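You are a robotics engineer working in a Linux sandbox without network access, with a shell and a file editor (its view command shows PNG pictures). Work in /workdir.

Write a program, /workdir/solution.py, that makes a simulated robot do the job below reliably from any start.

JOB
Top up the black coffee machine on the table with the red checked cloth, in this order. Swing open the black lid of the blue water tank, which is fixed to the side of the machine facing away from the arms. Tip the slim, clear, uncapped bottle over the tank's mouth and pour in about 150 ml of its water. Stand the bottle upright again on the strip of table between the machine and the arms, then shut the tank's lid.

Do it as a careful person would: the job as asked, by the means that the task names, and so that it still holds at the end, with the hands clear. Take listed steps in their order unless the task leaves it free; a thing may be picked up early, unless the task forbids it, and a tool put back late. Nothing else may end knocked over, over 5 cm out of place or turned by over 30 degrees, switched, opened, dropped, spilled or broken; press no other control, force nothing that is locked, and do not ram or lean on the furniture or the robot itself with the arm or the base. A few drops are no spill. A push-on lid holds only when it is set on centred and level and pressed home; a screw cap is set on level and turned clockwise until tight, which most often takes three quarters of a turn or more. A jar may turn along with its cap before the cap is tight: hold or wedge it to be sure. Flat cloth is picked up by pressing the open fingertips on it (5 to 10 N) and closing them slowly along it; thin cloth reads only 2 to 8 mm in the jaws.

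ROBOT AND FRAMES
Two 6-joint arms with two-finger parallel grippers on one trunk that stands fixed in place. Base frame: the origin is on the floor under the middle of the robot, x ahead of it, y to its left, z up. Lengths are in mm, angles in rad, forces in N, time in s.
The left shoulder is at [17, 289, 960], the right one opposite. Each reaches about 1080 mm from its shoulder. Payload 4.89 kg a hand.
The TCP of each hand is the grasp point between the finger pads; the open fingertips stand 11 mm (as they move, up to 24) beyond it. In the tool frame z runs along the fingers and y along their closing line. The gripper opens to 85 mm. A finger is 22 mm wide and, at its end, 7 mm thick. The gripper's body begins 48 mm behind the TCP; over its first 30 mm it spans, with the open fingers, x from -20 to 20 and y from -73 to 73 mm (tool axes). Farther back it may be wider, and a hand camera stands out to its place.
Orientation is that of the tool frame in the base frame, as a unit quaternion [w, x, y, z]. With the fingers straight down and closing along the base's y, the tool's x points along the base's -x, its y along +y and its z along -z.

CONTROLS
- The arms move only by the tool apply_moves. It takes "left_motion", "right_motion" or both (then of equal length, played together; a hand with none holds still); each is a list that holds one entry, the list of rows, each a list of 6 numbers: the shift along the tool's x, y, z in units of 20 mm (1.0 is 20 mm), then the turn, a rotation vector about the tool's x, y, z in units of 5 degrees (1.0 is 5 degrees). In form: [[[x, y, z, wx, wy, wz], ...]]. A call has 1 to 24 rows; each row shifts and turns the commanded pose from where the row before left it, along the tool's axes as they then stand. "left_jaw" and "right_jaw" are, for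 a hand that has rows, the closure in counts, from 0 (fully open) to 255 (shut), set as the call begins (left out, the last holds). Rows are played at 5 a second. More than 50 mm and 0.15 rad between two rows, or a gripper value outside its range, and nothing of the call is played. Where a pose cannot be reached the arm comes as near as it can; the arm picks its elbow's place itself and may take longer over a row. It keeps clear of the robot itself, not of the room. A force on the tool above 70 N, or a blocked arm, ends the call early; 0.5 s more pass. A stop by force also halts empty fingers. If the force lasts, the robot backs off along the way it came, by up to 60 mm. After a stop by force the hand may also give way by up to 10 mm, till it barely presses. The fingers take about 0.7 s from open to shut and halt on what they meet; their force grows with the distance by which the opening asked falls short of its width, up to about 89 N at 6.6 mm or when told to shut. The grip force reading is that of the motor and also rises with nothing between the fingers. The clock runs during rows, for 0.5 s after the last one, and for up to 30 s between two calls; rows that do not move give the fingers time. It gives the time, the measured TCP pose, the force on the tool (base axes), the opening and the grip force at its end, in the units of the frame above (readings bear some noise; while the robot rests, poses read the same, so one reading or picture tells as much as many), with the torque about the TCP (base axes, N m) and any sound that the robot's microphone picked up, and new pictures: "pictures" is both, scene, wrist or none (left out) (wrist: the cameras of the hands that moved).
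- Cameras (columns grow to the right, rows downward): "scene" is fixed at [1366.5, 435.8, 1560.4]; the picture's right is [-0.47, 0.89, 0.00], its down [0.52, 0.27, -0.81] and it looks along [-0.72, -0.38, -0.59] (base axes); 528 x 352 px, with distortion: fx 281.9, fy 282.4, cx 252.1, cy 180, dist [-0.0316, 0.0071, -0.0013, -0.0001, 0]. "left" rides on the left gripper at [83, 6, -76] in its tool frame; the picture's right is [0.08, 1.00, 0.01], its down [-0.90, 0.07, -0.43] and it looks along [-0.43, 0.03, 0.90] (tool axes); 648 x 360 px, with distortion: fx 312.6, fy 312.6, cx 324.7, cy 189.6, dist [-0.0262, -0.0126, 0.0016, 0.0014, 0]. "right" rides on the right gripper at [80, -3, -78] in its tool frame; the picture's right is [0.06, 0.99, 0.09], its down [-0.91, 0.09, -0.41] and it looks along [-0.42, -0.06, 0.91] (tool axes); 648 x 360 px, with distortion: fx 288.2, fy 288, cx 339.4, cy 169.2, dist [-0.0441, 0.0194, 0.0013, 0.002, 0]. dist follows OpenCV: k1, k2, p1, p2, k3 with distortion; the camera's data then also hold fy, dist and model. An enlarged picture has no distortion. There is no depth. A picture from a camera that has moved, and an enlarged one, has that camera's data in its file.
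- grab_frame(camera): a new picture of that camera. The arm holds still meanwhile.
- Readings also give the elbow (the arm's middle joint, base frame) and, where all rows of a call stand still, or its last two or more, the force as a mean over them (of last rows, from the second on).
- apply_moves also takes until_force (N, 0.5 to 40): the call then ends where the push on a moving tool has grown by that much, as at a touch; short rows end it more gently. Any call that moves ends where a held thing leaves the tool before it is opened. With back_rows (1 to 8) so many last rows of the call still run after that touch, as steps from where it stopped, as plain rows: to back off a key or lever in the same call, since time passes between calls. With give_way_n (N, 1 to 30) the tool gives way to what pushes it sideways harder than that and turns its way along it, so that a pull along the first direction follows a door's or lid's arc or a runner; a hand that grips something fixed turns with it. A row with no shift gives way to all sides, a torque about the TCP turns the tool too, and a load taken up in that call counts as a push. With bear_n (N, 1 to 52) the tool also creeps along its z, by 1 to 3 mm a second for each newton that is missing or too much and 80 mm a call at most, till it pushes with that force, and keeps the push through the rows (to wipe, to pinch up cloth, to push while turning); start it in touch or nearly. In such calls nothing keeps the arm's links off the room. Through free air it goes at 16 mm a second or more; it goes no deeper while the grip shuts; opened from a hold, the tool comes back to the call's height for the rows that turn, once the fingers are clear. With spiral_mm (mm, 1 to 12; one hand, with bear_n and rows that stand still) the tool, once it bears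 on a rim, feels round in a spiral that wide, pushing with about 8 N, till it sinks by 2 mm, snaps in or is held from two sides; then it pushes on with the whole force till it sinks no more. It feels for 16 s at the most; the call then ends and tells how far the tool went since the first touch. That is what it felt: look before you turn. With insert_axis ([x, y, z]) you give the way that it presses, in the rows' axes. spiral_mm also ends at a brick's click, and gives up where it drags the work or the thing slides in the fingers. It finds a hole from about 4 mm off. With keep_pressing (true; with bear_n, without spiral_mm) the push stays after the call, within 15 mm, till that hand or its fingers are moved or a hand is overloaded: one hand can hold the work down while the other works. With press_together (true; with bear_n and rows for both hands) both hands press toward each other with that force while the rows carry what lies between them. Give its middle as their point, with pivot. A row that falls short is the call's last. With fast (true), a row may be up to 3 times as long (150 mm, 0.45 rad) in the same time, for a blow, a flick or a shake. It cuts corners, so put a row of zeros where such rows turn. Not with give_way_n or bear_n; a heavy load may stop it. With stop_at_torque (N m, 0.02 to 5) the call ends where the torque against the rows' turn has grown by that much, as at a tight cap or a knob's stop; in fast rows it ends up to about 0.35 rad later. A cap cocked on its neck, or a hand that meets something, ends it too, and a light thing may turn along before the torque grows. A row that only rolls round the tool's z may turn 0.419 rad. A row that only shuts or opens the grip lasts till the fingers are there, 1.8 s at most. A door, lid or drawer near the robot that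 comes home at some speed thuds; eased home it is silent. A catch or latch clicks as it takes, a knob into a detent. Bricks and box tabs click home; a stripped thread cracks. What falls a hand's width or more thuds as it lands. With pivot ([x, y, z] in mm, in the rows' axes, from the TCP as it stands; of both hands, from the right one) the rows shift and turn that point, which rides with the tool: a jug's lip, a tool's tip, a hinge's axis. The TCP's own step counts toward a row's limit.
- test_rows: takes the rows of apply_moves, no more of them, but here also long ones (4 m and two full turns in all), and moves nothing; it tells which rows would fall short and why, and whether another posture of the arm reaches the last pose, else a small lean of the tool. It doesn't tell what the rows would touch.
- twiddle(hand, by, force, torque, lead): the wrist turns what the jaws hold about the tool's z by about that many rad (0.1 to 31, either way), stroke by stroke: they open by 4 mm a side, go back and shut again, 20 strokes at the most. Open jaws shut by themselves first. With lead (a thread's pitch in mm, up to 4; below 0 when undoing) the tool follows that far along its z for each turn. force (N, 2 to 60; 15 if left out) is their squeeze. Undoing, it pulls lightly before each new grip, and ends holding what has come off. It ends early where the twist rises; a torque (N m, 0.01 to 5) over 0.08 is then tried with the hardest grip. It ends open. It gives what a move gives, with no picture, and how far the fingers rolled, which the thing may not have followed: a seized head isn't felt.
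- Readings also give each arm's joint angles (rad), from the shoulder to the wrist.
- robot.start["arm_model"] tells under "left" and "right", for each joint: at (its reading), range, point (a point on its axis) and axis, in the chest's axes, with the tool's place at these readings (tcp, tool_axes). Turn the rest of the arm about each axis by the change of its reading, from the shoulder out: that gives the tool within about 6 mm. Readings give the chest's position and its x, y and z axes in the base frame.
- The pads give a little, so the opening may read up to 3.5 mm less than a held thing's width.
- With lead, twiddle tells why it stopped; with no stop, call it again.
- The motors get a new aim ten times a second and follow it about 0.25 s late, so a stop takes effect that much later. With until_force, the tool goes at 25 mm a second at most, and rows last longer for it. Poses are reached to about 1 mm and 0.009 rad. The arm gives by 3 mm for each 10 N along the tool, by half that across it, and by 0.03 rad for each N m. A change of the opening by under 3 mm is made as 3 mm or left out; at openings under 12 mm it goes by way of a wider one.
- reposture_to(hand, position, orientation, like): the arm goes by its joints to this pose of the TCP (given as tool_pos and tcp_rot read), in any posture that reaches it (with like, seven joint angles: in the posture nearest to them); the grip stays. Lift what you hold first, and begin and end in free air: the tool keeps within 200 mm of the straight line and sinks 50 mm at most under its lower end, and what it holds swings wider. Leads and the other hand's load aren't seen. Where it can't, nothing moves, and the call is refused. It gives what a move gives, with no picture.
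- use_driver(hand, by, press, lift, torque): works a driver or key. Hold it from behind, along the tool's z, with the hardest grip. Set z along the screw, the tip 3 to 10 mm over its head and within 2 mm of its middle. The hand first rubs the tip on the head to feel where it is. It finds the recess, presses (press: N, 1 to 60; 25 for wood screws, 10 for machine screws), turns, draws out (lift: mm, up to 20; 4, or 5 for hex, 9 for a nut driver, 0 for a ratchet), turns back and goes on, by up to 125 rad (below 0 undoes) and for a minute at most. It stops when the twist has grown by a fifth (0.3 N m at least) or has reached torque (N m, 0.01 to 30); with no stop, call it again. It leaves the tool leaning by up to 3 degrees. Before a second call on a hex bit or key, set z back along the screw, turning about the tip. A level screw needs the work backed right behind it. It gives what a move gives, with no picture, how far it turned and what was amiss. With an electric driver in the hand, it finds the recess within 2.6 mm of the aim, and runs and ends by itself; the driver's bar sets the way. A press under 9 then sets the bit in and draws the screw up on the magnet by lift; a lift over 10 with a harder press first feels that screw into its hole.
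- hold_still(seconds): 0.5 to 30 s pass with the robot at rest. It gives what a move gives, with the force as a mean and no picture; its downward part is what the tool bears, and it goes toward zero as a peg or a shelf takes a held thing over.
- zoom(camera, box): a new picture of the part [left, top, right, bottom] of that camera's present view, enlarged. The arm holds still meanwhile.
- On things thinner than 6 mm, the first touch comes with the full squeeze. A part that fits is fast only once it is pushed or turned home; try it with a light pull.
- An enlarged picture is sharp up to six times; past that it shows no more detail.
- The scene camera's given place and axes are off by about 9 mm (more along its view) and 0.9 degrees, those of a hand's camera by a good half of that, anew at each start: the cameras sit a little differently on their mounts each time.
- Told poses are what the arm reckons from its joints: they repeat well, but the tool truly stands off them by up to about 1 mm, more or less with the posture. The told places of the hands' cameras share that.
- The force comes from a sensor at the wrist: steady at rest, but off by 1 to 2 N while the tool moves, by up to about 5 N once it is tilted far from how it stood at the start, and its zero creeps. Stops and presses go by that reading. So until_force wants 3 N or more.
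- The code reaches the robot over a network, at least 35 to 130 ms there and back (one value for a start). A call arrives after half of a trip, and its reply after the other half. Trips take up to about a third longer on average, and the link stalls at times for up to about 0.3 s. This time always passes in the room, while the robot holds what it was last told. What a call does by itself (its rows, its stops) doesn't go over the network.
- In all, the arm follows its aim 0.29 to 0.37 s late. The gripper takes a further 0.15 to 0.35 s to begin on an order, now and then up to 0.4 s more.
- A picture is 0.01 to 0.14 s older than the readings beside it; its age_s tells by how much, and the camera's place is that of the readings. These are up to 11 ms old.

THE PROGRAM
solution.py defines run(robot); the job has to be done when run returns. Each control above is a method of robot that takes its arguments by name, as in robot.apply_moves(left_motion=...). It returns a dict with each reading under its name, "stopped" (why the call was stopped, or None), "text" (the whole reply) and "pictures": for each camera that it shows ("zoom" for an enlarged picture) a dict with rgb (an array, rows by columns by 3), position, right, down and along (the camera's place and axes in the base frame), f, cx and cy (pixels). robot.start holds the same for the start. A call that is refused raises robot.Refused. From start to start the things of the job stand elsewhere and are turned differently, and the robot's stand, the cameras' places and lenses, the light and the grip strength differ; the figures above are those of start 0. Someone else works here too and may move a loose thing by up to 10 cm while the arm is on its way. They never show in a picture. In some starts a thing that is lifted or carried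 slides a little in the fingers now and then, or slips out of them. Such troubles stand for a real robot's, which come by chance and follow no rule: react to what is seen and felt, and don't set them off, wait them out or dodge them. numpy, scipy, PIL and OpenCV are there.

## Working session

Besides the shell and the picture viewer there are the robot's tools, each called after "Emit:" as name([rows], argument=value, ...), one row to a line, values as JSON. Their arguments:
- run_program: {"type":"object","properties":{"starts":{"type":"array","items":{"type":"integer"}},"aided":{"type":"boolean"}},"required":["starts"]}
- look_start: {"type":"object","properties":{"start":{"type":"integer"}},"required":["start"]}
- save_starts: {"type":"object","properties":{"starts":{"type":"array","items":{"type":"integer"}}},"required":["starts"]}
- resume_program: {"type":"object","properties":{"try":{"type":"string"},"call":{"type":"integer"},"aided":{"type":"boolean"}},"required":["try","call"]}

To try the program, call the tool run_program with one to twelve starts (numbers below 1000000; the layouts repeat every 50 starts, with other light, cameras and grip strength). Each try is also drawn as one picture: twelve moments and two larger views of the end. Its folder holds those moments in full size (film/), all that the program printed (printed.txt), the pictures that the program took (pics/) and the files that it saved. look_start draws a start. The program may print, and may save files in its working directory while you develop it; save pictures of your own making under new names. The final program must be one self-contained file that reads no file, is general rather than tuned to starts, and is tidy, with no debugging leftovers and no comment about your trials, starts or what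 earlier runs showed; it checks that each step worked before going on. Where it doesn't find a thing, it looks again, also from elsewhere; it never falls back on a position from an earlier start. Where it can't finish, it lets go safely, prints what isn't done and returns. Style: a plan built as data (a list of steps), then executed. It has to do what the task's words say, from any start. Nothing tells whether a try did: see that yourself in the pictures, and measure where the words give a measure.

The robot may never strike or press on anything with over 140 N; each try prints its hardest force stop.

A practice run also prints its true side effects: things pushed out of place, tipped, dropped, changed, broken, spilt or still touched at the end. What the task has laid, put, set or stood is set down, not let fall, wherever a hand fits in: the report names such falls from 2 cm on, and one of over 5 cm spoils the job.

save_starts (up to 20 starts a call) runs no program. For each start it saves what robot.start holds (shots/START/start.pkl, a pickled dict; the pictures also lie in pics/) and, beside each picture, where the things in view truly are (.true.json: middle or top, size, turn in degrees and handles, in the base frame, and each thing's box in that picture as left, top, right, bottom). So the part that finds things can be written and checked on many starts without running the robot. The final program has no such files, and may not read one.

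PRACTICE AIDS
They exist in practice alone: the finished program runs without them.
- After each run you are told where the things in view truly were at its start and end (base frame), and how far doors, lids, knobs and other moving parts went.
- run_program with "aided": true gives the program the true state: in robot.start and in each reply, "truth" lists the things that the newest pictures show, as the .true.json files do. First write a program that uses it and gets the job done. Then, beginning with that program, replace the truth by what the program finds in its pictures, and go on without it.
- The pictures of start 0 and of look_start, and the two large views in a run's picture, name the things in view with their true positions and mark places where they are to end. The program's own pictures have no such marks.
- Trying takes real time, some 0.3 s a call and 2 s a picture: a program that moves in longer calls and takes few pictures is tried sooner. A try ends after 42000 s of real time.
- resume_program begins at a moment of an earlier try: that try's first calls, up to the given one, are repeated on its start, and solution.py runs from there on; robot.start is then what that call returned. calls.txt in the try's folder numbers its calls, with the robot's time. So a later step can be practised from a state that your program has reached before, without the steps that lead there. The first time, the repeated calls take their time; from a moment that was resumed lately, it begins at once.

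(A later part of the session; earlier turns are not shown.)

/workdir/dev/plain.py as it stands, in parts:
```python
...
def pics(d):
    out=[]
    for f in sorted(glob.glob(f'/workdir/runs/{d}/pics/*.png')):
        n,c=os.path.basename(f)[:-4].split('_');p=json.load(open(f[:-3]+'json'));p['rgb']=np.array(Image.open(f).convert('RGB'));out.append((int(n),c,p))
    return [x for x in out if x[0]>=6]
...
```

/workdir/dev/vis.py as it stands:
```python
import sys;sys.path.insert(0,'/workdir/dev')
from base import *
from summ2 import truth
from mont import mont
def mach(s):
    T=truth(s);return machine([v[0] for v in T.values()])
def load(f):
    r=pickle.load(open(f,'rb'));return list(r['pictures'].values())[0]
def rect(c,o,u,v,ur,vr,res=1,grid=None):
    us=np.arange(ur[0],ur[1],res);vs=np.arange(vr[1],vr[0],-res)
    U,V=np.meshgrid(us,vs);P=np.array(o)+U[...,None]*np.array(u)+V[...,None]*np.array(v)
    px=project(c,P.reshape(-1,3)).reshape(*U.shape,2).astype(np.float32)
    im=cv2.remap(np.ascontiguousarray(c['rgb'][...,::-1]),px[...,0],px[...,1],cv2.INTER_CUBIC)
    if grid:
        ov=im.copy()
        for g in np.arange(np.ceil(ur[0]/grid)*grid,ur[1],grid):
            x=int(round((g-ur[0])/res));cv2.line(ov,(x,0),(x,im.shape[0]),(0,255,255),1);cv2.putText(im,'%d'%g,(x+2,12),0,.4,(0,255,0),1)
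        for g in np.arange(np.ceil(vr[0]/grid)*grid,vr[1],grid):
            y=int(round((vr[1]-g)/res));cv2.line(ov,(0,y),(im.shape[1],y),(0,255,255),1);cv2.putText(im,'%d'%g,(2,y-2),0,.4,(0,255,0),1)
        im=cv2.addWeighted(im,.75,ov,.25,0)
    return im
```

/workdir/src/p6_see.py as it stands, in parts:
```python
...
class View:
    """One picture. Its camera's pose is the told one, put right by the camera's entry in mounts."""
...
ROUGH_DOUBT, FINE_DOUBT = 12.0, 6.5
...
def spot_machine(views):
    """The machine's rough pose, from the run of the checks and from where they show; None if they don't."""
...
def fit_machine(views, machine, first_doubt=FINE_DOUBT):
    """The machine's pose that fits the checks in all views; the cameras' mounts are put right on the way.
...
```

```bash
cd /workdir && cat dev/show.py dev/plain.py; cat src/p7_bottle.py
```

```text
import sys,pickle,cv2,numpy as np
def tile(ims,cols,out,sc=1):
    H=max(i.shape[0] for i in ims);W=max(i.shape[1] for i in ims)
    ims=[np.pad(i,((0,H-i.shape[0]),(0,W-i.shape[1]),(0,0))) for i in ims];ims+=[ims[0]*0]*(-len(ims)%cols)
    im=np.vstack([np.hstack(ims[i:i+cols]) for i in range(0,len(ims),cols)]).clip(0,255).astype(np.uint8)
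    cv2.imwrite(out,cv2.resize(im,None,fx=sc,fy=sc,interpolation=cv2.INTER_AREA if sc<1 else cv2.INTER_CUBIC))
if __name__=='__main__':
    ims=[]
    for f in sys.argv[4:]:
        im=pickle.load(open(f,'rb'))['picture']['rgb'][...,::-1].copy();cv2.putText(im,'/'.join(f.split('/')[-2:])[:-4],(2,14),0,.5,(0,255,0),1);ims.append(im)
    tile(ims,int(sys.argv[2]),sys.argv[1],float(sys.argv[3]))
from lib import *
import json,os,re
from PIL import Image
def pics(d):
    out=[]
    for f in sorted(glob.glob(f'/workdir/runs/{d}/pics/*.png')):
        n,c=os.path.basename(f)[:-4].split('_');p=json.load(open(f[:-3]+'json'));p['rgb']=np.array(Image.open(f).convert('RGB'));out.append((int(n),c,p))
    return [x for x in out if x[0]>=6]
def true_machine(table,yaw):
    return shift(*table)@turn(2,(yaw+180)*DEG)@shift(5,317,347.5)


# ---------------------------------------------------------------- finding the bottle and its water

def radial(bearings):
    return np.stack([np.cos(bearings), np.sin(bearings), np.zeros_like(bearings)], -1)


def outline(eyes):
    """Points, tangents and outward directions of the bottle's outline from each eye, in the bottle frame."""
    x, y, z = eyes.T[..., None]
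    bearing, away = np.arctan2(y, x), np.hypot(x, y)
    heights = np.arange(13, BOTTLE_HEIGHT, 5.0)
    radii = np.interp(heights, *BOTTLE_SHAPE.T)
    slopes = np.interp(heights + 1, *BOTTLE_SHAPE.T) - radii
    with np.errstate(invalid="ignore"):
        aside = np.arccos((radii - slopes * (heights - z)) * np.cos(FACET / 2) / away)
    parts = []
    for side in -1, 1:
        outward = radial(np.round((bearing + side * aside) / FACET) * FACET)
        parts.append([outward * radii[:, None] + heights[:, None] * Z, outward * slopes[:, None] + Z, outward])
    rim, foot = np.linspace(-2.9, 2.9, 14), np.linspace(-1.1, 1.1, 14)
    from_above = away * np.cos(foot) - BOTTLE_RADIUS < 0.75 * z
    for arc, corner in (rim, BOTTLE_SHAPE[-1] - 0.7), (foot, BOTTLE_SHAPE[from_above.astype(int)]):
        outward = radial(bearing + arc)
        parts.append([outward * 0.98 * corner[..., 1:] + corner[..., :1] * Z, np.cross(outward, Z), outward])
    return np.concatenate(parts, 2)


def outline_match(view, poses, machine):
    """How well a bottle at each of the poses fits a view: its wall shows two edges, and it tints what is behind."""
    points, tangents, outward = outline((np.linalg.inv(poses) @ view.pose)[:, :3, 3])
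    axes = np.swapaxes(poses[:, :3, :3], 1, 2)
    points, tangents, outward = carry(poses, points), tangents @ axes, outward @ axes
    inside, outside = (sample(view.redness, view.pixels(points + mm * outward)) for mm in (-3.5, 1))
    tint = 0.3 * np.clip(20 * (outside - inside), -1, 1) - np.clip((inside - 0.22) / 0.12, 0, 1)
    match = sum(view.along_edges(points + mm * outward, tangents) for mm in (-3.3, -0.5)) / 2 - CHANCE_EDGES + tint
    back = np.linalg.inv(machine)
    match[hidden(carry(back, view.pose[:3, 3]), carry(back, points), MACHINE_BOXES[:1])] = 0
    return np.nan_to_num(match).mean(1)


def spot_bottle(room, views, around, reach):
    """How surely each view shows the bottle standing, at the likeliest spot within reach of another, and that spot."""
    def matches(choices):
        poses = room.standing(choices.T) @ turn(2, choices[:, 2] if choices.shape[1] > 2 else 0)
        return np.array([outline_match(view, poses, room.machine) for view in views])

    def rate(choices):
        return matches(choices).mean(0) + 0.06 * np.exp(-((choices[:, :2] - around) ** 2).sum(1) / 12 ** 2)

    _, rough = best_of(rate, np.add.outer(around, [-reach, reach]), reach ** 2 // 5, 2, 200, [around], 2 / reach)
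    _, choice = best_of(rate, [*np.add.outer(rough, [-5, 5]), (0, FACET)], 400, 5, 100)
    return matches(choice[None])[:, 0], choice[:2]


def see_grip(room, hand, sightings, grip):
    """By which grip near the given one a hand holds the bottle, from pairs of a view and that hand's pose.

    Returns the merit, the grip and the bottle's pose as each view sees it: the other hand's
    camera may see it a little aside.
    """
    def grips(slides):
        x, y, z, pitch, yaw, _ = slides.T
        return shift(*grip[:3, 3]) @ shift(x, y, z) @ turn(1, pitch) @ turn(0, yaw) @ shift(*-grip[:3, 3]) @ grip

    def placed(slides):
        for view, tool in sightings:
            poses = tool @ np.linalg.inv(grips(slides))
            if view.camera != hand:
                poses[:, :3, 3] += slides[:, 5:] * np.cross(poses[:, :3, 2], view.pose[:3, 2])
            yield view, poses

    def rate(slides):
        match = np.mean([outline_match(view, poses, room.machine) for view, poses in placed(slides)], 0)
        return match - 0.01 * np.linalg.norm(slides / [2.3, 1.5, 12, 5 * DEG, 1 * DEG, 4], axis=1)

    reach = np.array([12, 2, 36, 12 * DEG, 1 * DEG, 5])
    found = [best_of(rate, share * np.c_[-reach, reach], 3000, 12, 300, [np.zeros(6)], 0.12) for share in (1, 0.4)]
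    merit, slide = max(found, key=lambda pair: pair[0])
    slides = slide + np.outer(np.arange(-12, 12, 0.25), np.eye(6)[2])
    slides = slides[[ndimage.gaussian_filter1d(rate(slides), 9).argmax()]]
    return merit, grips(slides)[0], [poses[0] for _, poses in placed(slides)]


BORE = np.array([[2.5, 31.0], [9.5, 36.2], [130, 36.2], [175, 17.0], [195, 17.0]])
SLICES = np.arange(BORE[0, 0] + 0.25, BOTTLE_HEIGHT, 0.5)
VOLUMES = np.arange(4.0, 450.0)


def water_volume(tilt, levels):
    """What a bottle at this tilt holds up to levels above the middle of its foot."""
    radii = np.interp(SLICES, *BORE.T)
    share = np.clip(np.subtract.outer(levels, SLICES * np.cos(tilt)) / (radii * max(np.sin(tilt), 0.01)), -1, 1)
    return (np.arccos(-share) + share * np.sqrt(1 - share ** 2)) @ radii ** 2 * 0.5 / 1000


def inner_wall(count=150000):
    """Points evenly strewn over the bottle's inner wall and floor, and the outward normals there."""
    heights, floor = RNG.uniform(BORE[0, 0] - BORE[0, 1] / 2, BORE[3, 0], count), BORE[0, 0]
    outward = radial(RNG.uniform(0, 2 * np.pi, count))
    radii = np.interp(heights, *BORE.T) * np.sqrt(1 - np.maximum(floor - heights, 0) * 2 / BORE[0, 1])
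    slopes = np.interp(heights + 0.5, *BORE.T) - np.interp(heights - 0.5, *BORE.T)
    normals = np.where((heights < floor)[:, None], -Z, outward - slopes[:, None] * Z)
    return outward * radii[:, None] + np.maximum(heights, floor)[:, None] * Z, normals


def water_match(view, pose, hand=()):
    """For each of the VOLUMES, how well the line where so much water meets the wall fits the view.

    Only that part of the line counts which lies neither behind the hand's balls nor behind water.
    """
    points, normals = inner_wall()
    points, normals, eye = carry(pose, points), normals @ pose[:3, :3].T, view.pose[:3, 3]
    tangents, rays = np.cross(normals, Z), eye - points
    match = view.along_edges(points.reshape(500, -1, 3), tangents.reshape(500, -1, 3)).ravel()
    seen = np.isfinite(match) & ((rays[:, 2] > 0) | ((rays * normals).sum(1) > 0)) & ~screened(eye, points, hand)
    weights = seen * np.linalg.norm(np.cross(tangents, rays), axis=1) / np.linalg.norm(rays, axis=1)
    levels = np.arange(-40, 140, 0.25)
    bins = np.searchsorted(levels + 0.125, points[:, 2] - pose[2, 3])
    total, length = (ndimage.gaussian_filter1d(np.bincount(bins, values, len(levels))[:len(levels)], 1.5)
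                     for values in (np.nan_to_num(match - CHANCE_EDGES) * weights, weights))
    return np.interp(VOLUMES, water_volume(np.arccos(min(pose[2, 2], 1)), levels), total / (length + 80))


# ---------------------------------------------------------------- pouring by measure

AMOUNT, NEAR_ENOUGH, LARGEST_SPLASH = 150.0, 7.0, 60.0
GAUGE_TILTS = CARRY_TILT + np.array([0, 7, 14]) * DEG
SPLASH_TILTS = np.linspace(72 * DEG, MOST_TILT, 61)
ROW_TIME, WEIR_FLOW = 0.2, 0.63
LIKELY_FILLING = np.interp(VOLUMES, [120, 180, 300, 360], [-0.1, 0, 0, -0.1])
WATER_SEEN = 0.035


def splash_course(tilt, rows):
    """The tilts, row by row, that tip the bottle, hold it for so many rows and tip it back."""
    ramp = tilt - np.array([12, 9, 6, 3]) * DEG
    return np.r_[ramp, np.full(rows, tilt), ramp[::-1]]


def outflow(volume, course):
    """How much of the volume runs over the bottle's lip, as over a weir, in a course of tilts."""
    levels, left = np.arange(-90, 110, 2.0), volume
    for tilt in course:
        lip = max(BORE[-2:] @ [np.cos(tilt), -np.sin(tilt)])
        head = np.interp(left, water_volume(tilt, levels), levels) - lip
        left -= ROW_TIME * WEIR_FLOW * max(head, 0) ** 1.5
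    return volume - left


class Measure:
    """Keeps count of the water that has left the bottle, and doses the next splash.

    evidence holds, for the start and after each splash, what speaks for each of the VOLUMES.
    """

    def __init__(self):
        self.evidence, self.likely, self.previews, self.flows = [0.0], LIKELY_FILLING, [], None
        self.poured = self.left = self.before = self.tilt = self.extra_tilt = 0.0

    def preview(self, match):
        """Take in the water_match of a view of the standing bottle."""
        self.previews.append(ndimage.gaussian_filter1d(match, 9))

    def read(self, one, other):
        """Take in the water_match of two cameras, which may disagree by a steady amount."""
        biases = np.arange(-18, 19)
        match = np.interp(np.add.outer(biases, VOLUMES), VOLUMES, one)
        match += np.interp(np.add.outer(-biases, VOLUMES), VOLUMES, other)
        self.evidence[-1] += ndimage.gaussian_filter1d(match / 2, 5) + self.likely + np.mean(self.previews or [0], 0)
        bias = np.argmax(np.max(self.evidence, 2).sum(0) - 0.001 * np.abs(biases))
        first, last = self.evidence[0][bias], self.evidence[-1][bias]
        self.left = VOLUMES[last.argmax()]
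        self.poured = VOLUMES[first.argmax()] - self.left
        if last.max() - last[np.abs(VOLUMES - self.left) > 30].max() < WATER_SEEN:
            raise Failed("the water in the bottle does not show clearly")

    def next_splash(self):
        """The course of tilts for the next part of the amount, put right by how the last one came out."""
        if self.flows is not None:
            error = self.tilt - np.interp(max(self.before - self.left, 1), self.flows, SPLASH_TILTS)
            self.extra_tilt += 0.7 * np.clip(error, -2.5 * DEG, 2.5 * DEG)
        missing = AMOUNT - self.poured
        amount = min(missing, 6 + 0.7 * missing, LARGEST_SPLASH)
        rows = int(np.clip(amount / 3.5, 4, 16))
        self.flows = [outflow(self.left, splash_course(tilt, rows)) for tilt in SPLASH_TILTS]
        self.before, self.tilt = self.left, np.interp(amount, self.flows, SPLASH_TILTS)
        self.likely = -0.0005 * np.abs(VOLUMES - self.left + amount) - 0.001 * np.maximum(VOLUMES - self.left - 10, 0)
        self.evidence.append(0.0)
        self.previews.clear()
        return splash_course(min(self.tilt + self.extra_tilt, MOST_TILT), rows)
```

```bash
cd /workdir && python -c "
import cv2,numpy as np
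d='runs/028_start501/pics/'
names='189_left 215_right 350_right 360_left 365_left 369_left 373_left 409_left 413_left 417_left 421_left 425_left 430_left 434_left 448_left 452_left'.split()
ims=[]
for n in names:
    im=cv2.imread(d+n+'.png'); im=cv2.resize(im,(486,270)); cv2.putText(im,n,(5,20),0,0.6,(0,255,255),2); ims.append(im)
cv2.imwrite('/tmp/a1.png',np.vstack([np.hstack(ims[i:i+4]) for i in range(0,16,4)]))
"; awk 'NR>=369' runs/028_start501/calls.txt | tr '\n' ';'
```

```text
369 558.3 s apply_moves;370 559.3 s hold_still;371 559.4 s grab_frame;372 560.0 s test_rows;373 563.1 s apply_moves;374 564.1 s hold_still;375 564.2 s grab_frame;376 569.4 s test_rows;377 572.2 s apply_moves;378 573.3 s hold_still;379 573.4 s grab_frame;380 573.9 s test_rows;381 577.2 s apply_moves;382 578.2 s hold_still;383 578.3 s grab_frame;384 579.0 s test_rows;385 582.0 s apply_moves;386 583.1 s hold_still;387 583.2 s grab_frame;388 583.6 s test_rows;389 586.2 s apply_moves;390 587.3 s hold_still;391 587.4 s grab_frame;392 587.7 s test_rows;393 590.6 s apply_moves;394 593.1 s apply_moves;395 593.2 s test_rows;396 597.1 s apply_moves;397 598.2 s test_rows;398 600.5 s apply_moves;399 600.5 s test_rows;400 601.1 s apply_moves;401 603.0 s apply_moves;402 603.3 s test_rows;403 605.6 s apply_moves;404 606.6 s hold_still;405 606.7 s grab_frame;406 607.2 s test_rows;407 610.5 s apply_moves;408 611.5 s hold_still;409 611.6 s grab_frame;410 614.9 s test_rows;411 619.6 s apply_moves;412 622.1 s apply_moves;413 622.2 s test_rows;414 627.1 s apply_moves;415 627.2 s test_rows;416 629.6 s apply_moves;417 629.7 s test_rows;418 634.4 s apply_moves;419 634.5 s test_rows;420 639.0 s apply_moves;421 640.0 s hold_still;422 640.1 s test_rows;423 641.2 s apply_moves;424 642.2 s hold_still;425 642.3 s test_rows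;426 643.4 s apply_moves;427 644.4 s hold_still;428 644.5 s test_rows;429 645.6 s apply_moves;430 646.6 s hold_still;431 646.7 s test_rows;432 647.8 s apply_moves;433 648.8 s hold_still;434 648.9 s test_rows;435 650.0 s apply_moves;436 651.0 s hold_still;437 651.1 s test_rows;438 652.2 s apply_moves;439 653.2 s hold_still;440 653.3 s test_rows;441 654.4 s apply_moves;442 655.5 s hold_still;443 655.5 s test_rows;444 657.6 s apply_moves;445 657.7 s test_rows;446 662.4 s apply_moves;
```

View /tmp/a1.png

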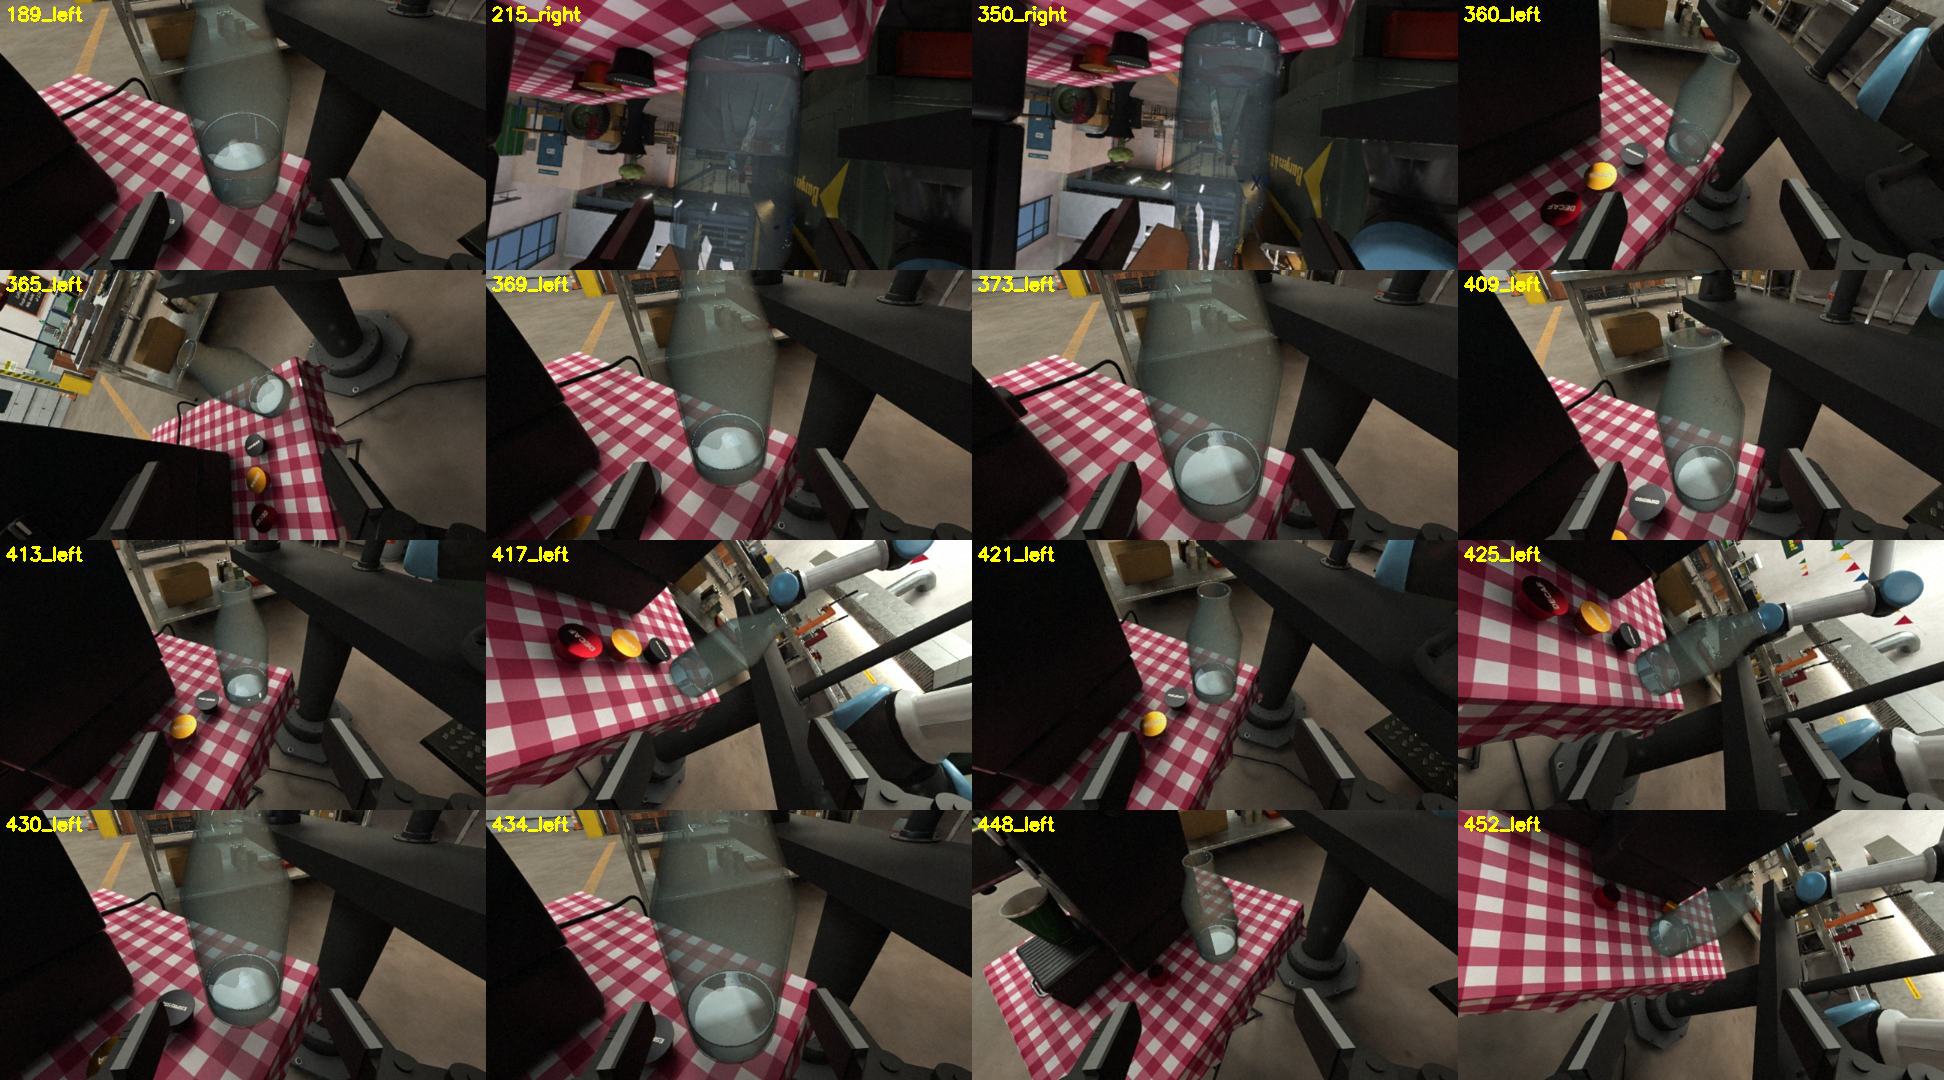

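```bash
cd /workdir; cat src/p4_hands.py; cat dev/rec.py; ls runs/028_start519/pics | grep png | tr '\n' ' '
```

```text
# ---------------------------------------------------------------- driving the robot

ROW_UNITS = np.array([20.0] * 3 + [5 * DEG] * 3)
SHUT = 0.0
ABOVE_MIDDLE = 6 * DEG


class Hands:
    """The robot's controls in terms of poses."""

    def __init__(self, robot):
        self.robot = robot
        self.reading = robot.start
        self.aim = {hand: self.pose(hand) for hand in SIDES}

    def pose(self, hand):
        w, x, y, z = self.reading[hand + "_tcp_rot"]
        return make_pose(self.reading[hand + "_tool_pos"], Rotation.from_quat([x, y, z, w]).as_matrix())

    def joints(self, hand):
        return np.delete(np.array(self.reading[hand + "_joint angles"], float), 2)

    def width(self, hand):
        return self.reading[hand + "_width"]

    def force(self, hand, seconds=0.5):
        """The mean force on a hand at rest."""
        self.reading = self.robot.hold_still(seconds=seconds)
        return np.array(self.reading[hand + "_mean force"])

    def follow(self, hand, poses, **options):
        """Play one row for each pose; returns why the robot stopped early, or None."""
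        for part in np.array_split(poses, -(-len(poses) // 24)):
            rows = step_between(np.concatenate([[self.aim[hand]], part[:-1]]), part) / ROW_UNITS
            motion = {hand + "_motion": [rows.tolist()]}
            if "fall short" in self.robot.test_rows(**motion)["text"]:
                raise Failed(f"the {hand} arm cannot go the way that was planned")
            self.reading = self.robot.apply_moves(**motion, **options)
            stopped = self.reading["stopped"]
            if not stopped and "out of reach" in self.reading["text"]:
                stopped = "out of reach"
            self.aim[hand] = self.pose(hand) if stopped else part[-1]
            if stopped:
                return stopped
        return None

    def glide(self, hand, goals, mm=25.0, rad=0.08, **options):
        """Go straight from goal to goal, by at most mm and rad a row."""
        corners = [self.aim[hand], *goals]
        poses = np.concatenate([straight(a, b, mm, rad) for a, b in zip(corners, corners[1:])])
        return self.follow(hand, poses, **options)

    def swing(self, hand, waypoints, pace=1.0):
        """Go from waypoint to waypoint by the joints, easing in and out of every call."""
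        self.aim[hand] = self.pose(hand)
        for a, b in zip(waypoints, waypoints[1:]):
            fine = tool_pose(hand, np.linspace(a, b, 400))
            steps = step_between(fine[:-1], fine[1:])
            effort = np.maximum(np.linalg.norm(steps[:, :3], axis=1) / 38, np.linalg.norm(steps[:, 3:], axis=1) / 0.115)
            effort = np.r_[0, np.cumsum(np.maximum(effort, np.abs(b - a).max() / 399 / 0.13))] / pace
            calls = int(effort[-1] / 21) + 1
            count = int(effort[-1] / calls) + 3
            speed = np.tile(np.minimum(np.minimum(np.arange(count) + 1, count - np.arange(count)), 3), calls)
            share = np.interp(np.cumsum(speed) / speed.sum() * effort[-1], effort, np.linspace(0, 1, 400))
            for poses in np.split(tool_pose(hand, a + share[:, None] * (b - a)), calls):
                stopped = self.follow(hand, poses)
                if stopped or np.linalg.norm(step_between(self.pose(hand), poses[-1])[:3]) > 12:
                    raise Failed(f"the {hand} arm did not get through: {stopped or 'it is off its way'}")

    def look(self, camera):
        self.reading = self.robot.hold_still(seconds=0.5)
        return self.robot.grab_frame(camera=camera)["pictures"][camera]

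    def look_closer(self, camera, span):
        """An enlarged picture that spans this angle, about the place where subjects are put."""
        first = self.robot.start["pictures"][camera]
        size = np.array(first["rgb"].shape[1::-1])
        half = size / 2 * min(span * first["f"] / size[1], 1)
        middle = np.clip([first["cx"], first["cy"] - first["f"] * np.tan(ABOVE_MIDDLE)], half, size - half)
        box = np.r_[middle - half, middle + half].round().astype(int).tolist()
        self.reading = self.robot.hold_still(seconds=0.5)
        return self.robot.zoom(camera=camera, box=box)["pictures"]["zoom"]

    def set_jaw(self, hand, width):
        counts = int(np.clip(round(255 * (1 - width / OPEN)), 0, 255))
        self.reading = self.robot.apply_moves(**{hand + "_motion": [[[0.0] * 6] * 3], hand + "_jaw": counts})


import pickle,sys,time
np.set_printoptions(suppress=True,linewidth=200,precision=2)
def _log(*a,**k):
    with open('log.txt','a') as f:print(*a,file=f,**k)
class Spy:
    def __init__(s,robot):
        s.robot=robot;s.start=robot.start;s.truth={t['name']:t for t in robot.start.get('truth',[])};s.fresh=[]
    def __getattr__(s,k):
        f=getattr(s.robot,k)
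        if k not in('grab_frame','zoom','apply_moves'):return f
        def g(**kw):
            r=f(**kw)
            if k=='apply_moves':
                if r['stopped']:_log('   stop',r['t'],r['stopped'])
                for l in r['text'].split('\n'):
                    if 'thud' in l or 'click' in l:_log('   heard',r['t'],l)
            else:s.truth.update({t['name']:t for t in r.get('truth',[])});s.fresh=[t['name'] for t in r.get('truth',[])]
            return r
        return g
JOB=[]
def _truth():
    r=JOB[0].hands.robot;return r.truth.get('soda bottle')
def _look(s,camera,at=None,old=Job.look):
    JOB[:]=[s];pic=[];h=s.hands;a,b=Hands.look,Hands.look_closer;s.n=getattr(s,'n',0)
    h.look=lambda *x:pic.append(a(h,*x)) or pic[-1];h.look_closer=lambda *x:pic.append(b(h,*x)) or pic[-1]
    v=old(s,camera,at);f=sys._getframe(1)
    while f.f_code.co_name[0]=='<':f=f.f_back
    tag=f.f_code.co_name
    if tag!='__init__':
        pickle.dump(dict(tag=tag,zoom=at is not None,camera=camera,picture=pic[0],truth=dict(h.robot.truth),fresh=h.robot.fresh,reading={k:v for k,v in h.reading.items() if k not in('pictures','truth')},grip=s.grip,hand=s.leg and s.leg.hand,grip0=s.leg and s.leg.grip,bottle=s.room.bottle),open(f'{s.n:03d}_{tag}_{camera}.pkl','wb'));s.n+=1
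    return v
Job.look=_look
def _spot(room,views,around,reach,old=spot_bottle):
    me,sp=old(room,views,around,reach);b=_truth();t=carry(np.linalg.inv(room.machine),b['centre'])[:2] if b else around
    _log(JOB[0].n-1,sys._getframe(1).f_code.co_name,me,sp,'err',sp-t,'MOVED %s'%(t-around) if np.linalg.norm(t-around)>8 and reach!=250 else '');return me,sp
spot_bottle=_spot
def _grip(room,hand,S,grip,old=see_grip):
    me,g,P=old(room,hand,S,grip);b=_truth();g0=JOB[0].leg.grip
    def err(g):
        B=S[-1][1]@np.linalg.inv(g);return np.r_[carry(np.linalg.inv(B),b['centre'])-[0,0,97.5],b['tilt']-np.arccos(min(1,B[2,2]))/DEG] if b else None
    _log(JOB[0].n-1,'grip %.2f'%me,'slide',step_between(g0,g)/[1,1,1,DEG,DEG,DEG],'err',err(g),'first',err(g0),JOB[0].hands.width(hand));return me,g,P
see_grip=_grip
def _read(s,a,b,old=Measure.read):
    m=ndimage.gaussian_filter1d([a,b],5);_log('WATER',VOLUMES[m.argmax(1)],m.max(1),end=' ')
    try:old(s,a,b)
    finally:_log('left',s.left,'poured',s.poured,'tilt %.1f extra %.1f'%(s.tilt/DEG,s.extra_tilt/DEG))
Measure.read=_read
def _fit(views,machine,*a,old=fit_machine):
    m,w=old(views,machine,*a);T=JOB[0].hands.robot.truth
    _log('fit',len(views),'%.2f'%w,carry(np.linalg.inv(m),T['water tank lid']['pivot']) if 'water tank lid' in T else m[:3,3]);return m,w
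fit_machine=_fit
def _legs(room,with_pour,old=choose_legs):
    L=old(room,with_pour)
    for l in L:_log('leg',l.hand,l.grip[2],l.spot,l.tipping)
    return L
choose_legs=_legs
def _jaw(s,hand,width,old=Hands.set_jaw):
    j=JOB[0]
    if j.leg is not None and width==GRIP_WIDTH:_log('empty',s.force(hand,1))
    if j.grip is not None and width==OPEN:_log('resting',s.force(hand,1))
    old(s,hand,width)
    if j.leg is not None and width!=SHUT:_log('jaw',s.width(hand),s.reading[hand+'_gripper_force'],s.force(hand,1))
Hands.set_jaw=_jaw
def _pick(s,old=Job.pick_up):
    old(s);_log('lifted',s.hands.force(s.leg.hand,1))
Job.pick_up=_pick
def _carry(step,job,robot,old=carry_out):
    t=time.time();ok=old(step,job,robot);_log('--',step.name,ok,round(time.time()-t),job.hands.reading['t'],flush=True)
    if step is PLAN[0]:pickle.dump((job.room.machine,job.mounts),open('cal.pk','wb'))
    pickle.dump({k:(v.__dict__ if hasattr(v,'__dict__') else v) for k,v in job.__dict__.items() if k not in('hands','gauged_from')},open(f'state_{step.action.__name__}.pk','wb'))
    return ok
carry_out=_carry
def run(robot,old=run):
    old(Spy(robot))
000_left.png 000_right.png 000_scene.png 002_left.png 004_right.png 006_scene.png 008_left.png 010_right.png 020_left.png 027_left.png 033_left.png 040_left.png 050_right.png 055_right.png 060_right.png 070_right.png 134_left.png 139_left.png 143_left.png 147_left.png 174_left.png 176_zoom.png 180_left.png 182_zoom.png 186_left.png 188_zoom.png 206_left.png 208_zoom.png 212_left.png 214_zoom.png 219_left.png 221_zoom.png 238_left.png 241_zoom.png 245_left.png 247_zoom.png 251_left.png 253_zoom.png 271_left.png 273_zoom.png 277_left.png 279_zoom.png 283_left.png 285_zoom.png 302_left.png 305_zoom.png 309_left.png 311_zoom.png 315_left.png 317_zoom.png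 334_left.png 336_zoom.png 340_left.png 342_zoom.png 347_left.png 349_zoom.png 366_left.png 368_zoom.png 372_left.png 374_zoom.png 378_left.png 380_zoom.png 397_left.png 399_zoom.png 403_left.png 405_zoom.png 409_left.png 411_zoom.png 431_left.png 433_zoom.png 437_left.png 439_zoom.png 443_left.png 445_zoom.png 462_left.png 464_zoom.png 468_left.png 470_zoom.png 474_left.png 476_zoom.png 494_left.png 499_left.png 507_left.png 511_left.png 515_left.png 520_left.png 542_left.png 
```

View /workdir/runs/028_start519/film.png

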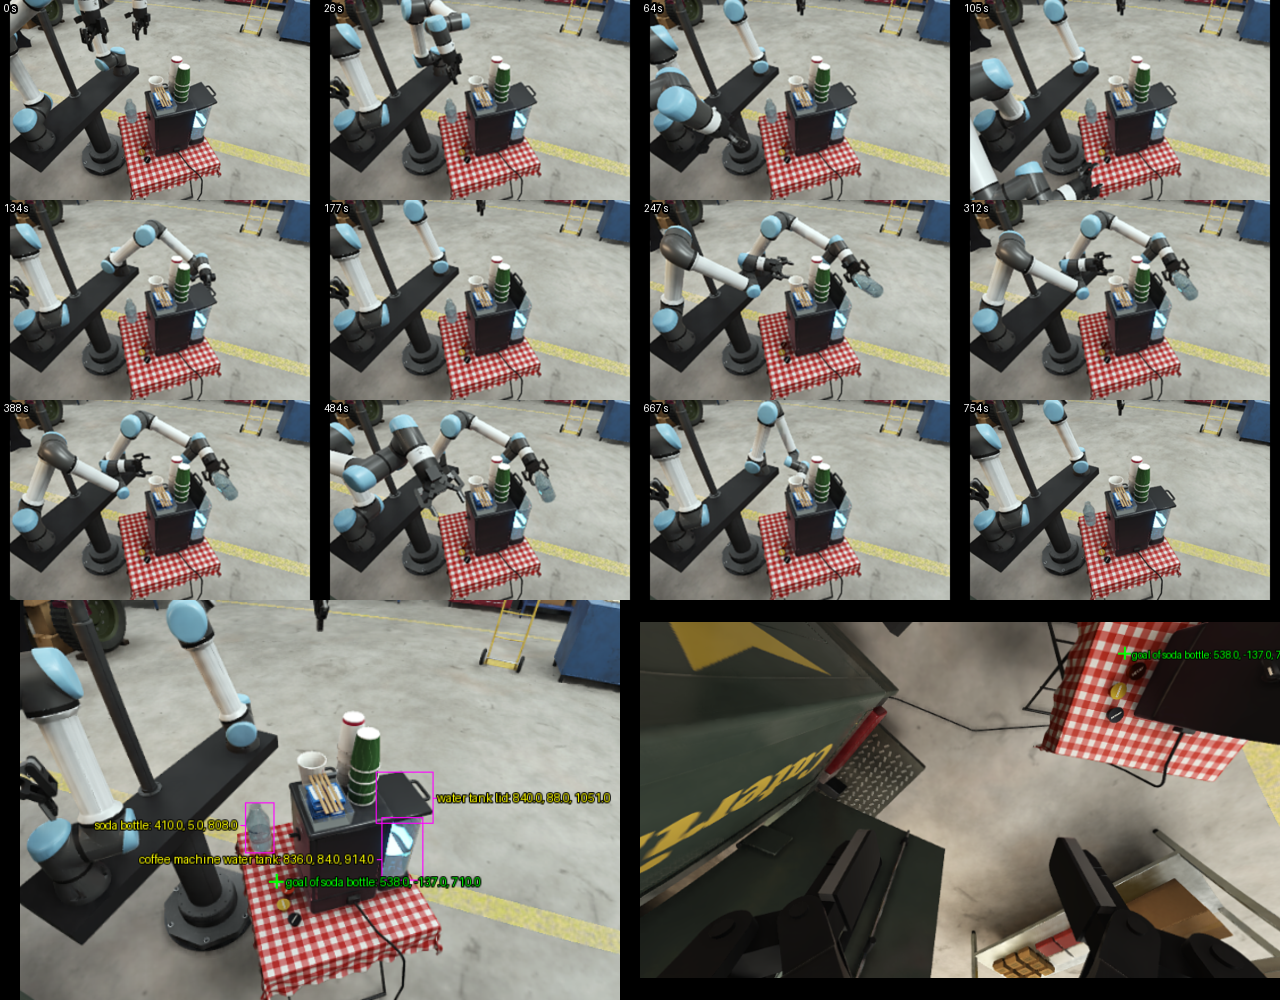

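```bash
cd /workdir && python -c "
import cv2,numpy as np
d='runs/028_start519/pics/'
names='143_left 147_left 174_left 176_zoom 186_left 188_zoom 208_zoom 241_zoom 273_zoom'.split()
ims=[]
for n in names:
    im=cv2.imread(d+n+'.png'); im=cv2.resize(im,(540,300)); cv2.putText(im,n,(5,20),0,0.6,(0,255,255),2); ims.append(im)
cv2.imwrite('/tmp/a1.png',np.vstack([np.hstack(ims[i:i+3]) for i in range(0,9,3)]))
"; cat dev/lib.py; cat dev/v_zoom.py
```

```text
import sys,glob;sys.path.insert(0,'/workdir/dev')
import pickle,time
from vis import mach,rect,mont,load
for f in sorted(glob.glob('/workdir/src/p*.py')): exec(compile(open(f).read(),f,'exec'))
np.set_printoptions(suppress=True,linewidth=200,precision=2)
def true_room(s):
    P,M,T=mach(s%50);m=make_pose(P,M)
    return Room(m,bottle=carry(np.linalg.inv(m),T['soda bottle']['centre'])[:2]),T
def start_of(s): return pickle.load(open(f'/workdir/shots/{s}/start.pkl','rb'))
def run_of(d,pat='*'):
    return [dict(pickle.load(open(f,'rb')),file=f) for f in sorted(glob.glob(f'/workdir/runs/{d}/{pat}.pkl'))]
from show import tile
def calibrated(d):
    import os
    R=run_of(d);mounts={c:np.zeros(6) for c in ('scene','left','right')}
    f=f'/workdir/runs/{d}/cal.pk'
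    if os.path.exists(f):m,mo=pickle.load(open(f,'rb'));mounts.update(mo)
    else:
        views=[View(r['camera'],r['picture'],mounts) for r in R if r['tag'] in('start','survey')]
        m=spot_machine(views[:3]);m,w=fit_machine(views[:3],m);m,w=fit_machine(views,m);pickle.dump((m,mounts),open(f,'wb'))
    return R,m,mounts
def tool_of(r,hand):
    class Rb:start=r['reading']
    return Hands(Rb).pose(hand)
def true_spot(r,m):return carry(np.linalg.inv(m),r['truth']['soda bottle']['centre'])[:2]
def standing_views(runs):
    for d in runs:
        R,m,mounts=calibrated(d)
        for r in R:
            if r['tag'] in('near','far','at','pick_up','put_down','find_bottle') and r.get('grip') is None:
                v=View(r['camera'],r['picture'],mounts);b=true_spot(r,m);P=Room(m).standing(b);e=(np.linalg.inv(P)@v.pose)[:3,3]
                yield r,v,m,b,e
def draw(v,P,k=2,im=None,col=(0,255,0)):
    pt=outline((np.linalg.inv(P)@v.pose)[None,:3,3])[0][0]
    if im is None:im=cv2.resize(255*(v.rgb[...,::-1]/255)**.75,None,fx=k,fy=k,interpolation=cv2.INTER_CUBIC)
    for q in v.pixels(carry(P,pt)):
        if np.isfinite(q).all():cv2.circle(im,tuple(int(round(x)) for x in q*k+(k-1)/2),2,col,-1)
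    return im
"""Upright, contrast-stretched zoom views before and after the pour, with dotted lines at the best volume and +-30 ml."""
from plain import *
from g2 import pk
def show(v,P,vol,tag):
    c=carry(P,[0,0,55]);e=v.pose[:3,3];al=(c-e)/np.linalg.norm(c-e);r=np.cross(al,Z);r/=np.linalg.norm(r);u=np.cross(r,al);k=2.4;W,H=370,290
    a,b=np.meshgrid((np.arange(W)-W/2)/k,(H/2-np.arange(H))/k)
    im=np.nan_to_num(sample(v.rgb,v.pixels(c+a[...,None]*r+b[...,None]*u))).mean(-1);mid=im[H//2-70:H//2+70,W//2-70:W//2+70];lo,hi=np.percentile(mid,[1,92])
    im=cv2.cvtColor(((im-lo)/(hi-lo)*170+40).clip(0,255).astype(np.uint8),cv2.COLOR_GRAY2BGR)
    L=np.arange(-40,140,.25);VV=water_volume(np.arccos(P[2,2]),L)
    for dv,col in(-30,(255,120,0)),(0,(0,255,0)),(30,(0,0,255)):
        lev=np.interp(vol+dv,VV,L)+P[2,3];ring=carry(P,36.2*radial(np.arange(0,6.28,.26)));h=(lev-ring[:,2])/P[2,2]
        for p in (ring+h[:,None]*P[:3,2])[h>4]:
            q=(p-e)*np.linalg.norm(c-e)/((p-e)@al);cv2.circle(im,(int(round(q@r*k+W/2)),int(round(H/2-q@u*k))),1,col,-1)
    cv2.putText(im,f'{tag} {vol:.0f}',(2,16),0,.55,(0,255,255),2);return im
rows=[]
for line in open(f'../runs/{sys.argv[1]}.txt'):
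    s,bx,by,ex,ey,tx,ty,tz,yaw=map(int,line.split())
    if str(s) not in sys.argv[3:]:continue
    d=f'{sys.argv[1]}_start{s}';P=pics(d);k=max(i for i,x in enumerate(P) if x[1]=='scene');P=P[k:]
    mo={c:np.zeros(6) for c in('scene','left','right')};M=true_machine([tx,ty,tz],yaw)
    V=[View(c,p,mo) for n,c,p in P[:11]];m,w=fit_machine(V[:3],M,12);m,w=fit_machine(V,m)
    class Rb:start=start_of(s)
    I=[i for i,x in enumerate(P) if x[1]=='zoom'];ims=[];vols=[]
    for part in I[:3],I[-3:]:
        hand=P[part[0]-1][1];eye=np.linalg.inv(Hands(Rb).pose(hand))@View(hand,Rb.start['pictures'][hand],mo).told;S=[]
        for i in part:
            a,b=View(hand,P[i-1][2],mo),View(OTHER[hand],P[i][2],mo);S+=[(x,a.told@np.linalg.inv(eye)) for x in(a,b)]
        G=side_grips();G=(shift(0,0,np.arange(0,30,1.5))[:,None]@G).reshape(-1,4,4)
        g=G[np.mean([outline_match(v,t@np.linalg.inv(G),m) for v,t in S],0).argmax()];me,g,PP=see_grip(Room(m),hand,S,g)
        w=np.mean([water_match(v,p,place_balls(t,hand_balls(HELD_WIDTH))) for (v,t),p in list(zip(S,PP))[1::2]],0)
        vols.append(float(pk(w,25)[:3]));ims+=[show(S[j][0],PP[j],vols[-1],str(s)) for j in(1,5)]
    print(s,vols,vols[0]-vols[1],'%.2f'%me,flush=True);rows.append(np.hstack(ims))
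cv2.imwrite(sys.argv[2],np.vstack(rows))
```

View /tmp/a1.png

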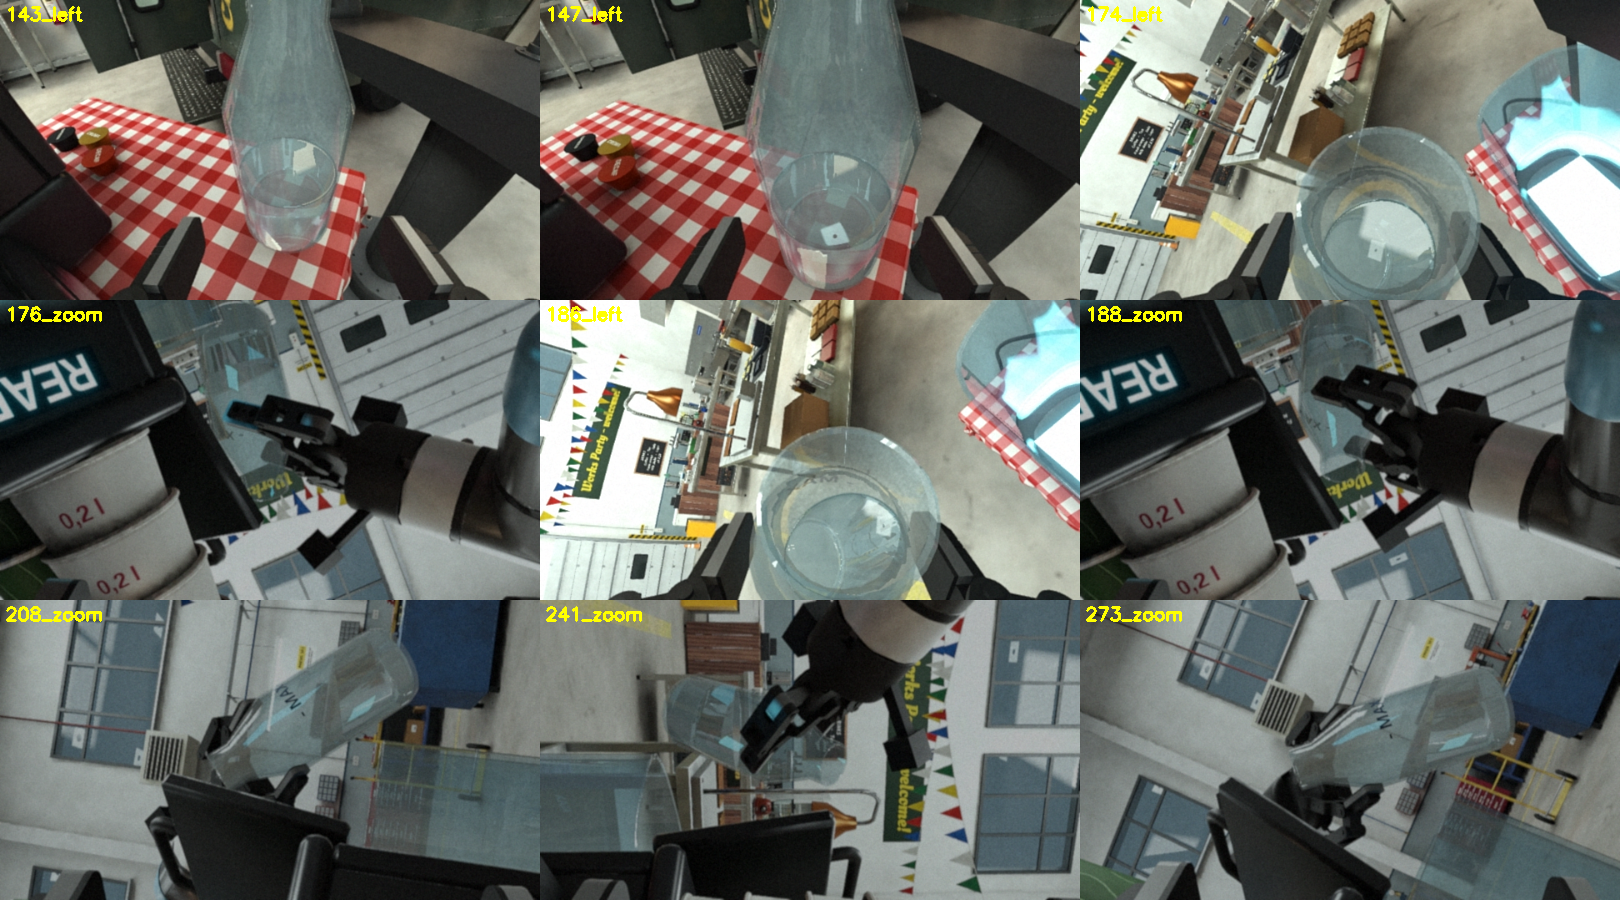

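```bash
cd /workdir/dev && export OMP_NUM_THREADS=1 OPENBLAS_NUM_THREADS=1 && cat > t_519.py <<'EOF'
from plain import *
d='028_start519';P=pics(d)
mo={c:np.zeros(6) for c in('scene','left','right')}
V=[View(c,p,mo) for n,c,p in P[:11]];m=spot_machine(V[:3]);m,w=fit_machine(V[:3],m,ROUGH_DOUBT);m,w=fit_machine(V,m);print(w,m[:3,3])
pickle.dump((m,mo),open('/tmp/519cal.pk','wb'))
print(P[0][2].keys(), P[1][2].keys())
EOF
python t_519.py; ls ../shots | tr '\n' ' '; cat ../runs/028_start519/pics/174_left.json; sed -n 125,165p ../runs/028_start519/calls.txt | tr '\n' ';'; grep -h "grip" ../runs/02[2-5]_start*19/log.txt | head -30
```

```text
0.2798462055484548 [ 775.72   72.15 1058.14]
dict_keys(['position', 'right', 'down', 'along', 'f', 'cx', 'cy', 'fy', 'dist', 'model', 'age_s', 'rgb']) dict_keys(['position', 'right', 'down', 'along', 'f', 'cx', 'cy', 'fy', 'dist', 'model', 'age_s', 'rgb'])
0 1 10 1010 1011 1012 1013 1014 11 12 13 14 15 16 17 18 19 2 20 21 22 23 24 25 26 27 28 29 3 30 31 32 33 34 35 36 37 38 39 4 5 50 50019 50020 50025 50028 51 52 53 54 55 56 57 58 59 6 7 8 9 900029 {"position": [845.9, 161.5, 1222.0], "right": [-0.6807, -0.2747, -0.679], "down": [0.0115, 0.9229, -0.3848], "along": [0.7324, -0.2697, -0.6252], "f": 267.8, "cx": 331.6, "cy": 178.4, "fy": 268.3, "dist": [-0.081, 0.0067, -0.0005, 0.0004, 0], "model": "radial", "age_s": 0.036}125 196.4 s grab_frame;126 196.8 s test_rows;127 199.6 s apply_moves;128 201.3 s apply_moves;129 201.4 s test_rows;130 205.4 s apply_moves;131 207.6 s test_rows;132 209.5 s apply_moves;133 209.5 s test_rows;134 211.8 s apply_moves;135 211.9 s test_rows;136 215.3 s apply_moves;137 215.4 s test_rows;138 221.1 s apply_moves;139 222.1 s test_rows;140 225.6 s apply_moves;141 225.7 s test_rows;142 229.1 s apply_moves;143 229.2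 s test_rows;144 231.9 s apply_moves;145 231.9 s test_rows;146 233.0 s apply_moves;147 234.1 s hold_still;148 234.1 s grab_frame;149 235.2 s hold_still;150 235.3 s zoom;151 235.4 s test_rows;152 236.9 s apply_moves;153 237.9 s hold_still;154 238.0 s grab_frame;155 239.1 s hold_still;156 239.2 s zoom;157 239.2 s test_rows;158 240.8 s apply_moves;159 241.8 s hold_still;160 241.9 s grab_frame;161 243.0 s hold_still;162 243.0 s zoom;163 247.5 s test_rows;164 249.4 s apply_moves;165 250.4 s test_rows;grep: ../runs/02[2-5]_start*19/log.txt: No such file or directory
```

Emit:
save_starts(starts=[519,501,527,601,625])

```text
shots/519: start.pkl, pics/000_scene.true.json, pics/000_right.true.json, pics/000_left.true.json
shots/501: start.pkl, pics/000_scene.true.json, pics/000_right.true.json, pics/000_left.true.json
shots/527: start.pkl, pics/000_scene.true.json, pics/000_right.true.json, pics/000_left.true.json
shots/601: start.pkl, pics/000_scene.true.json, pics/000_right.true.json, pics/000_left.true.json
shots/625: start.pkl, pics/000_scene.true.json, pics/000_right.true.json, pics/000_left.true.json
```

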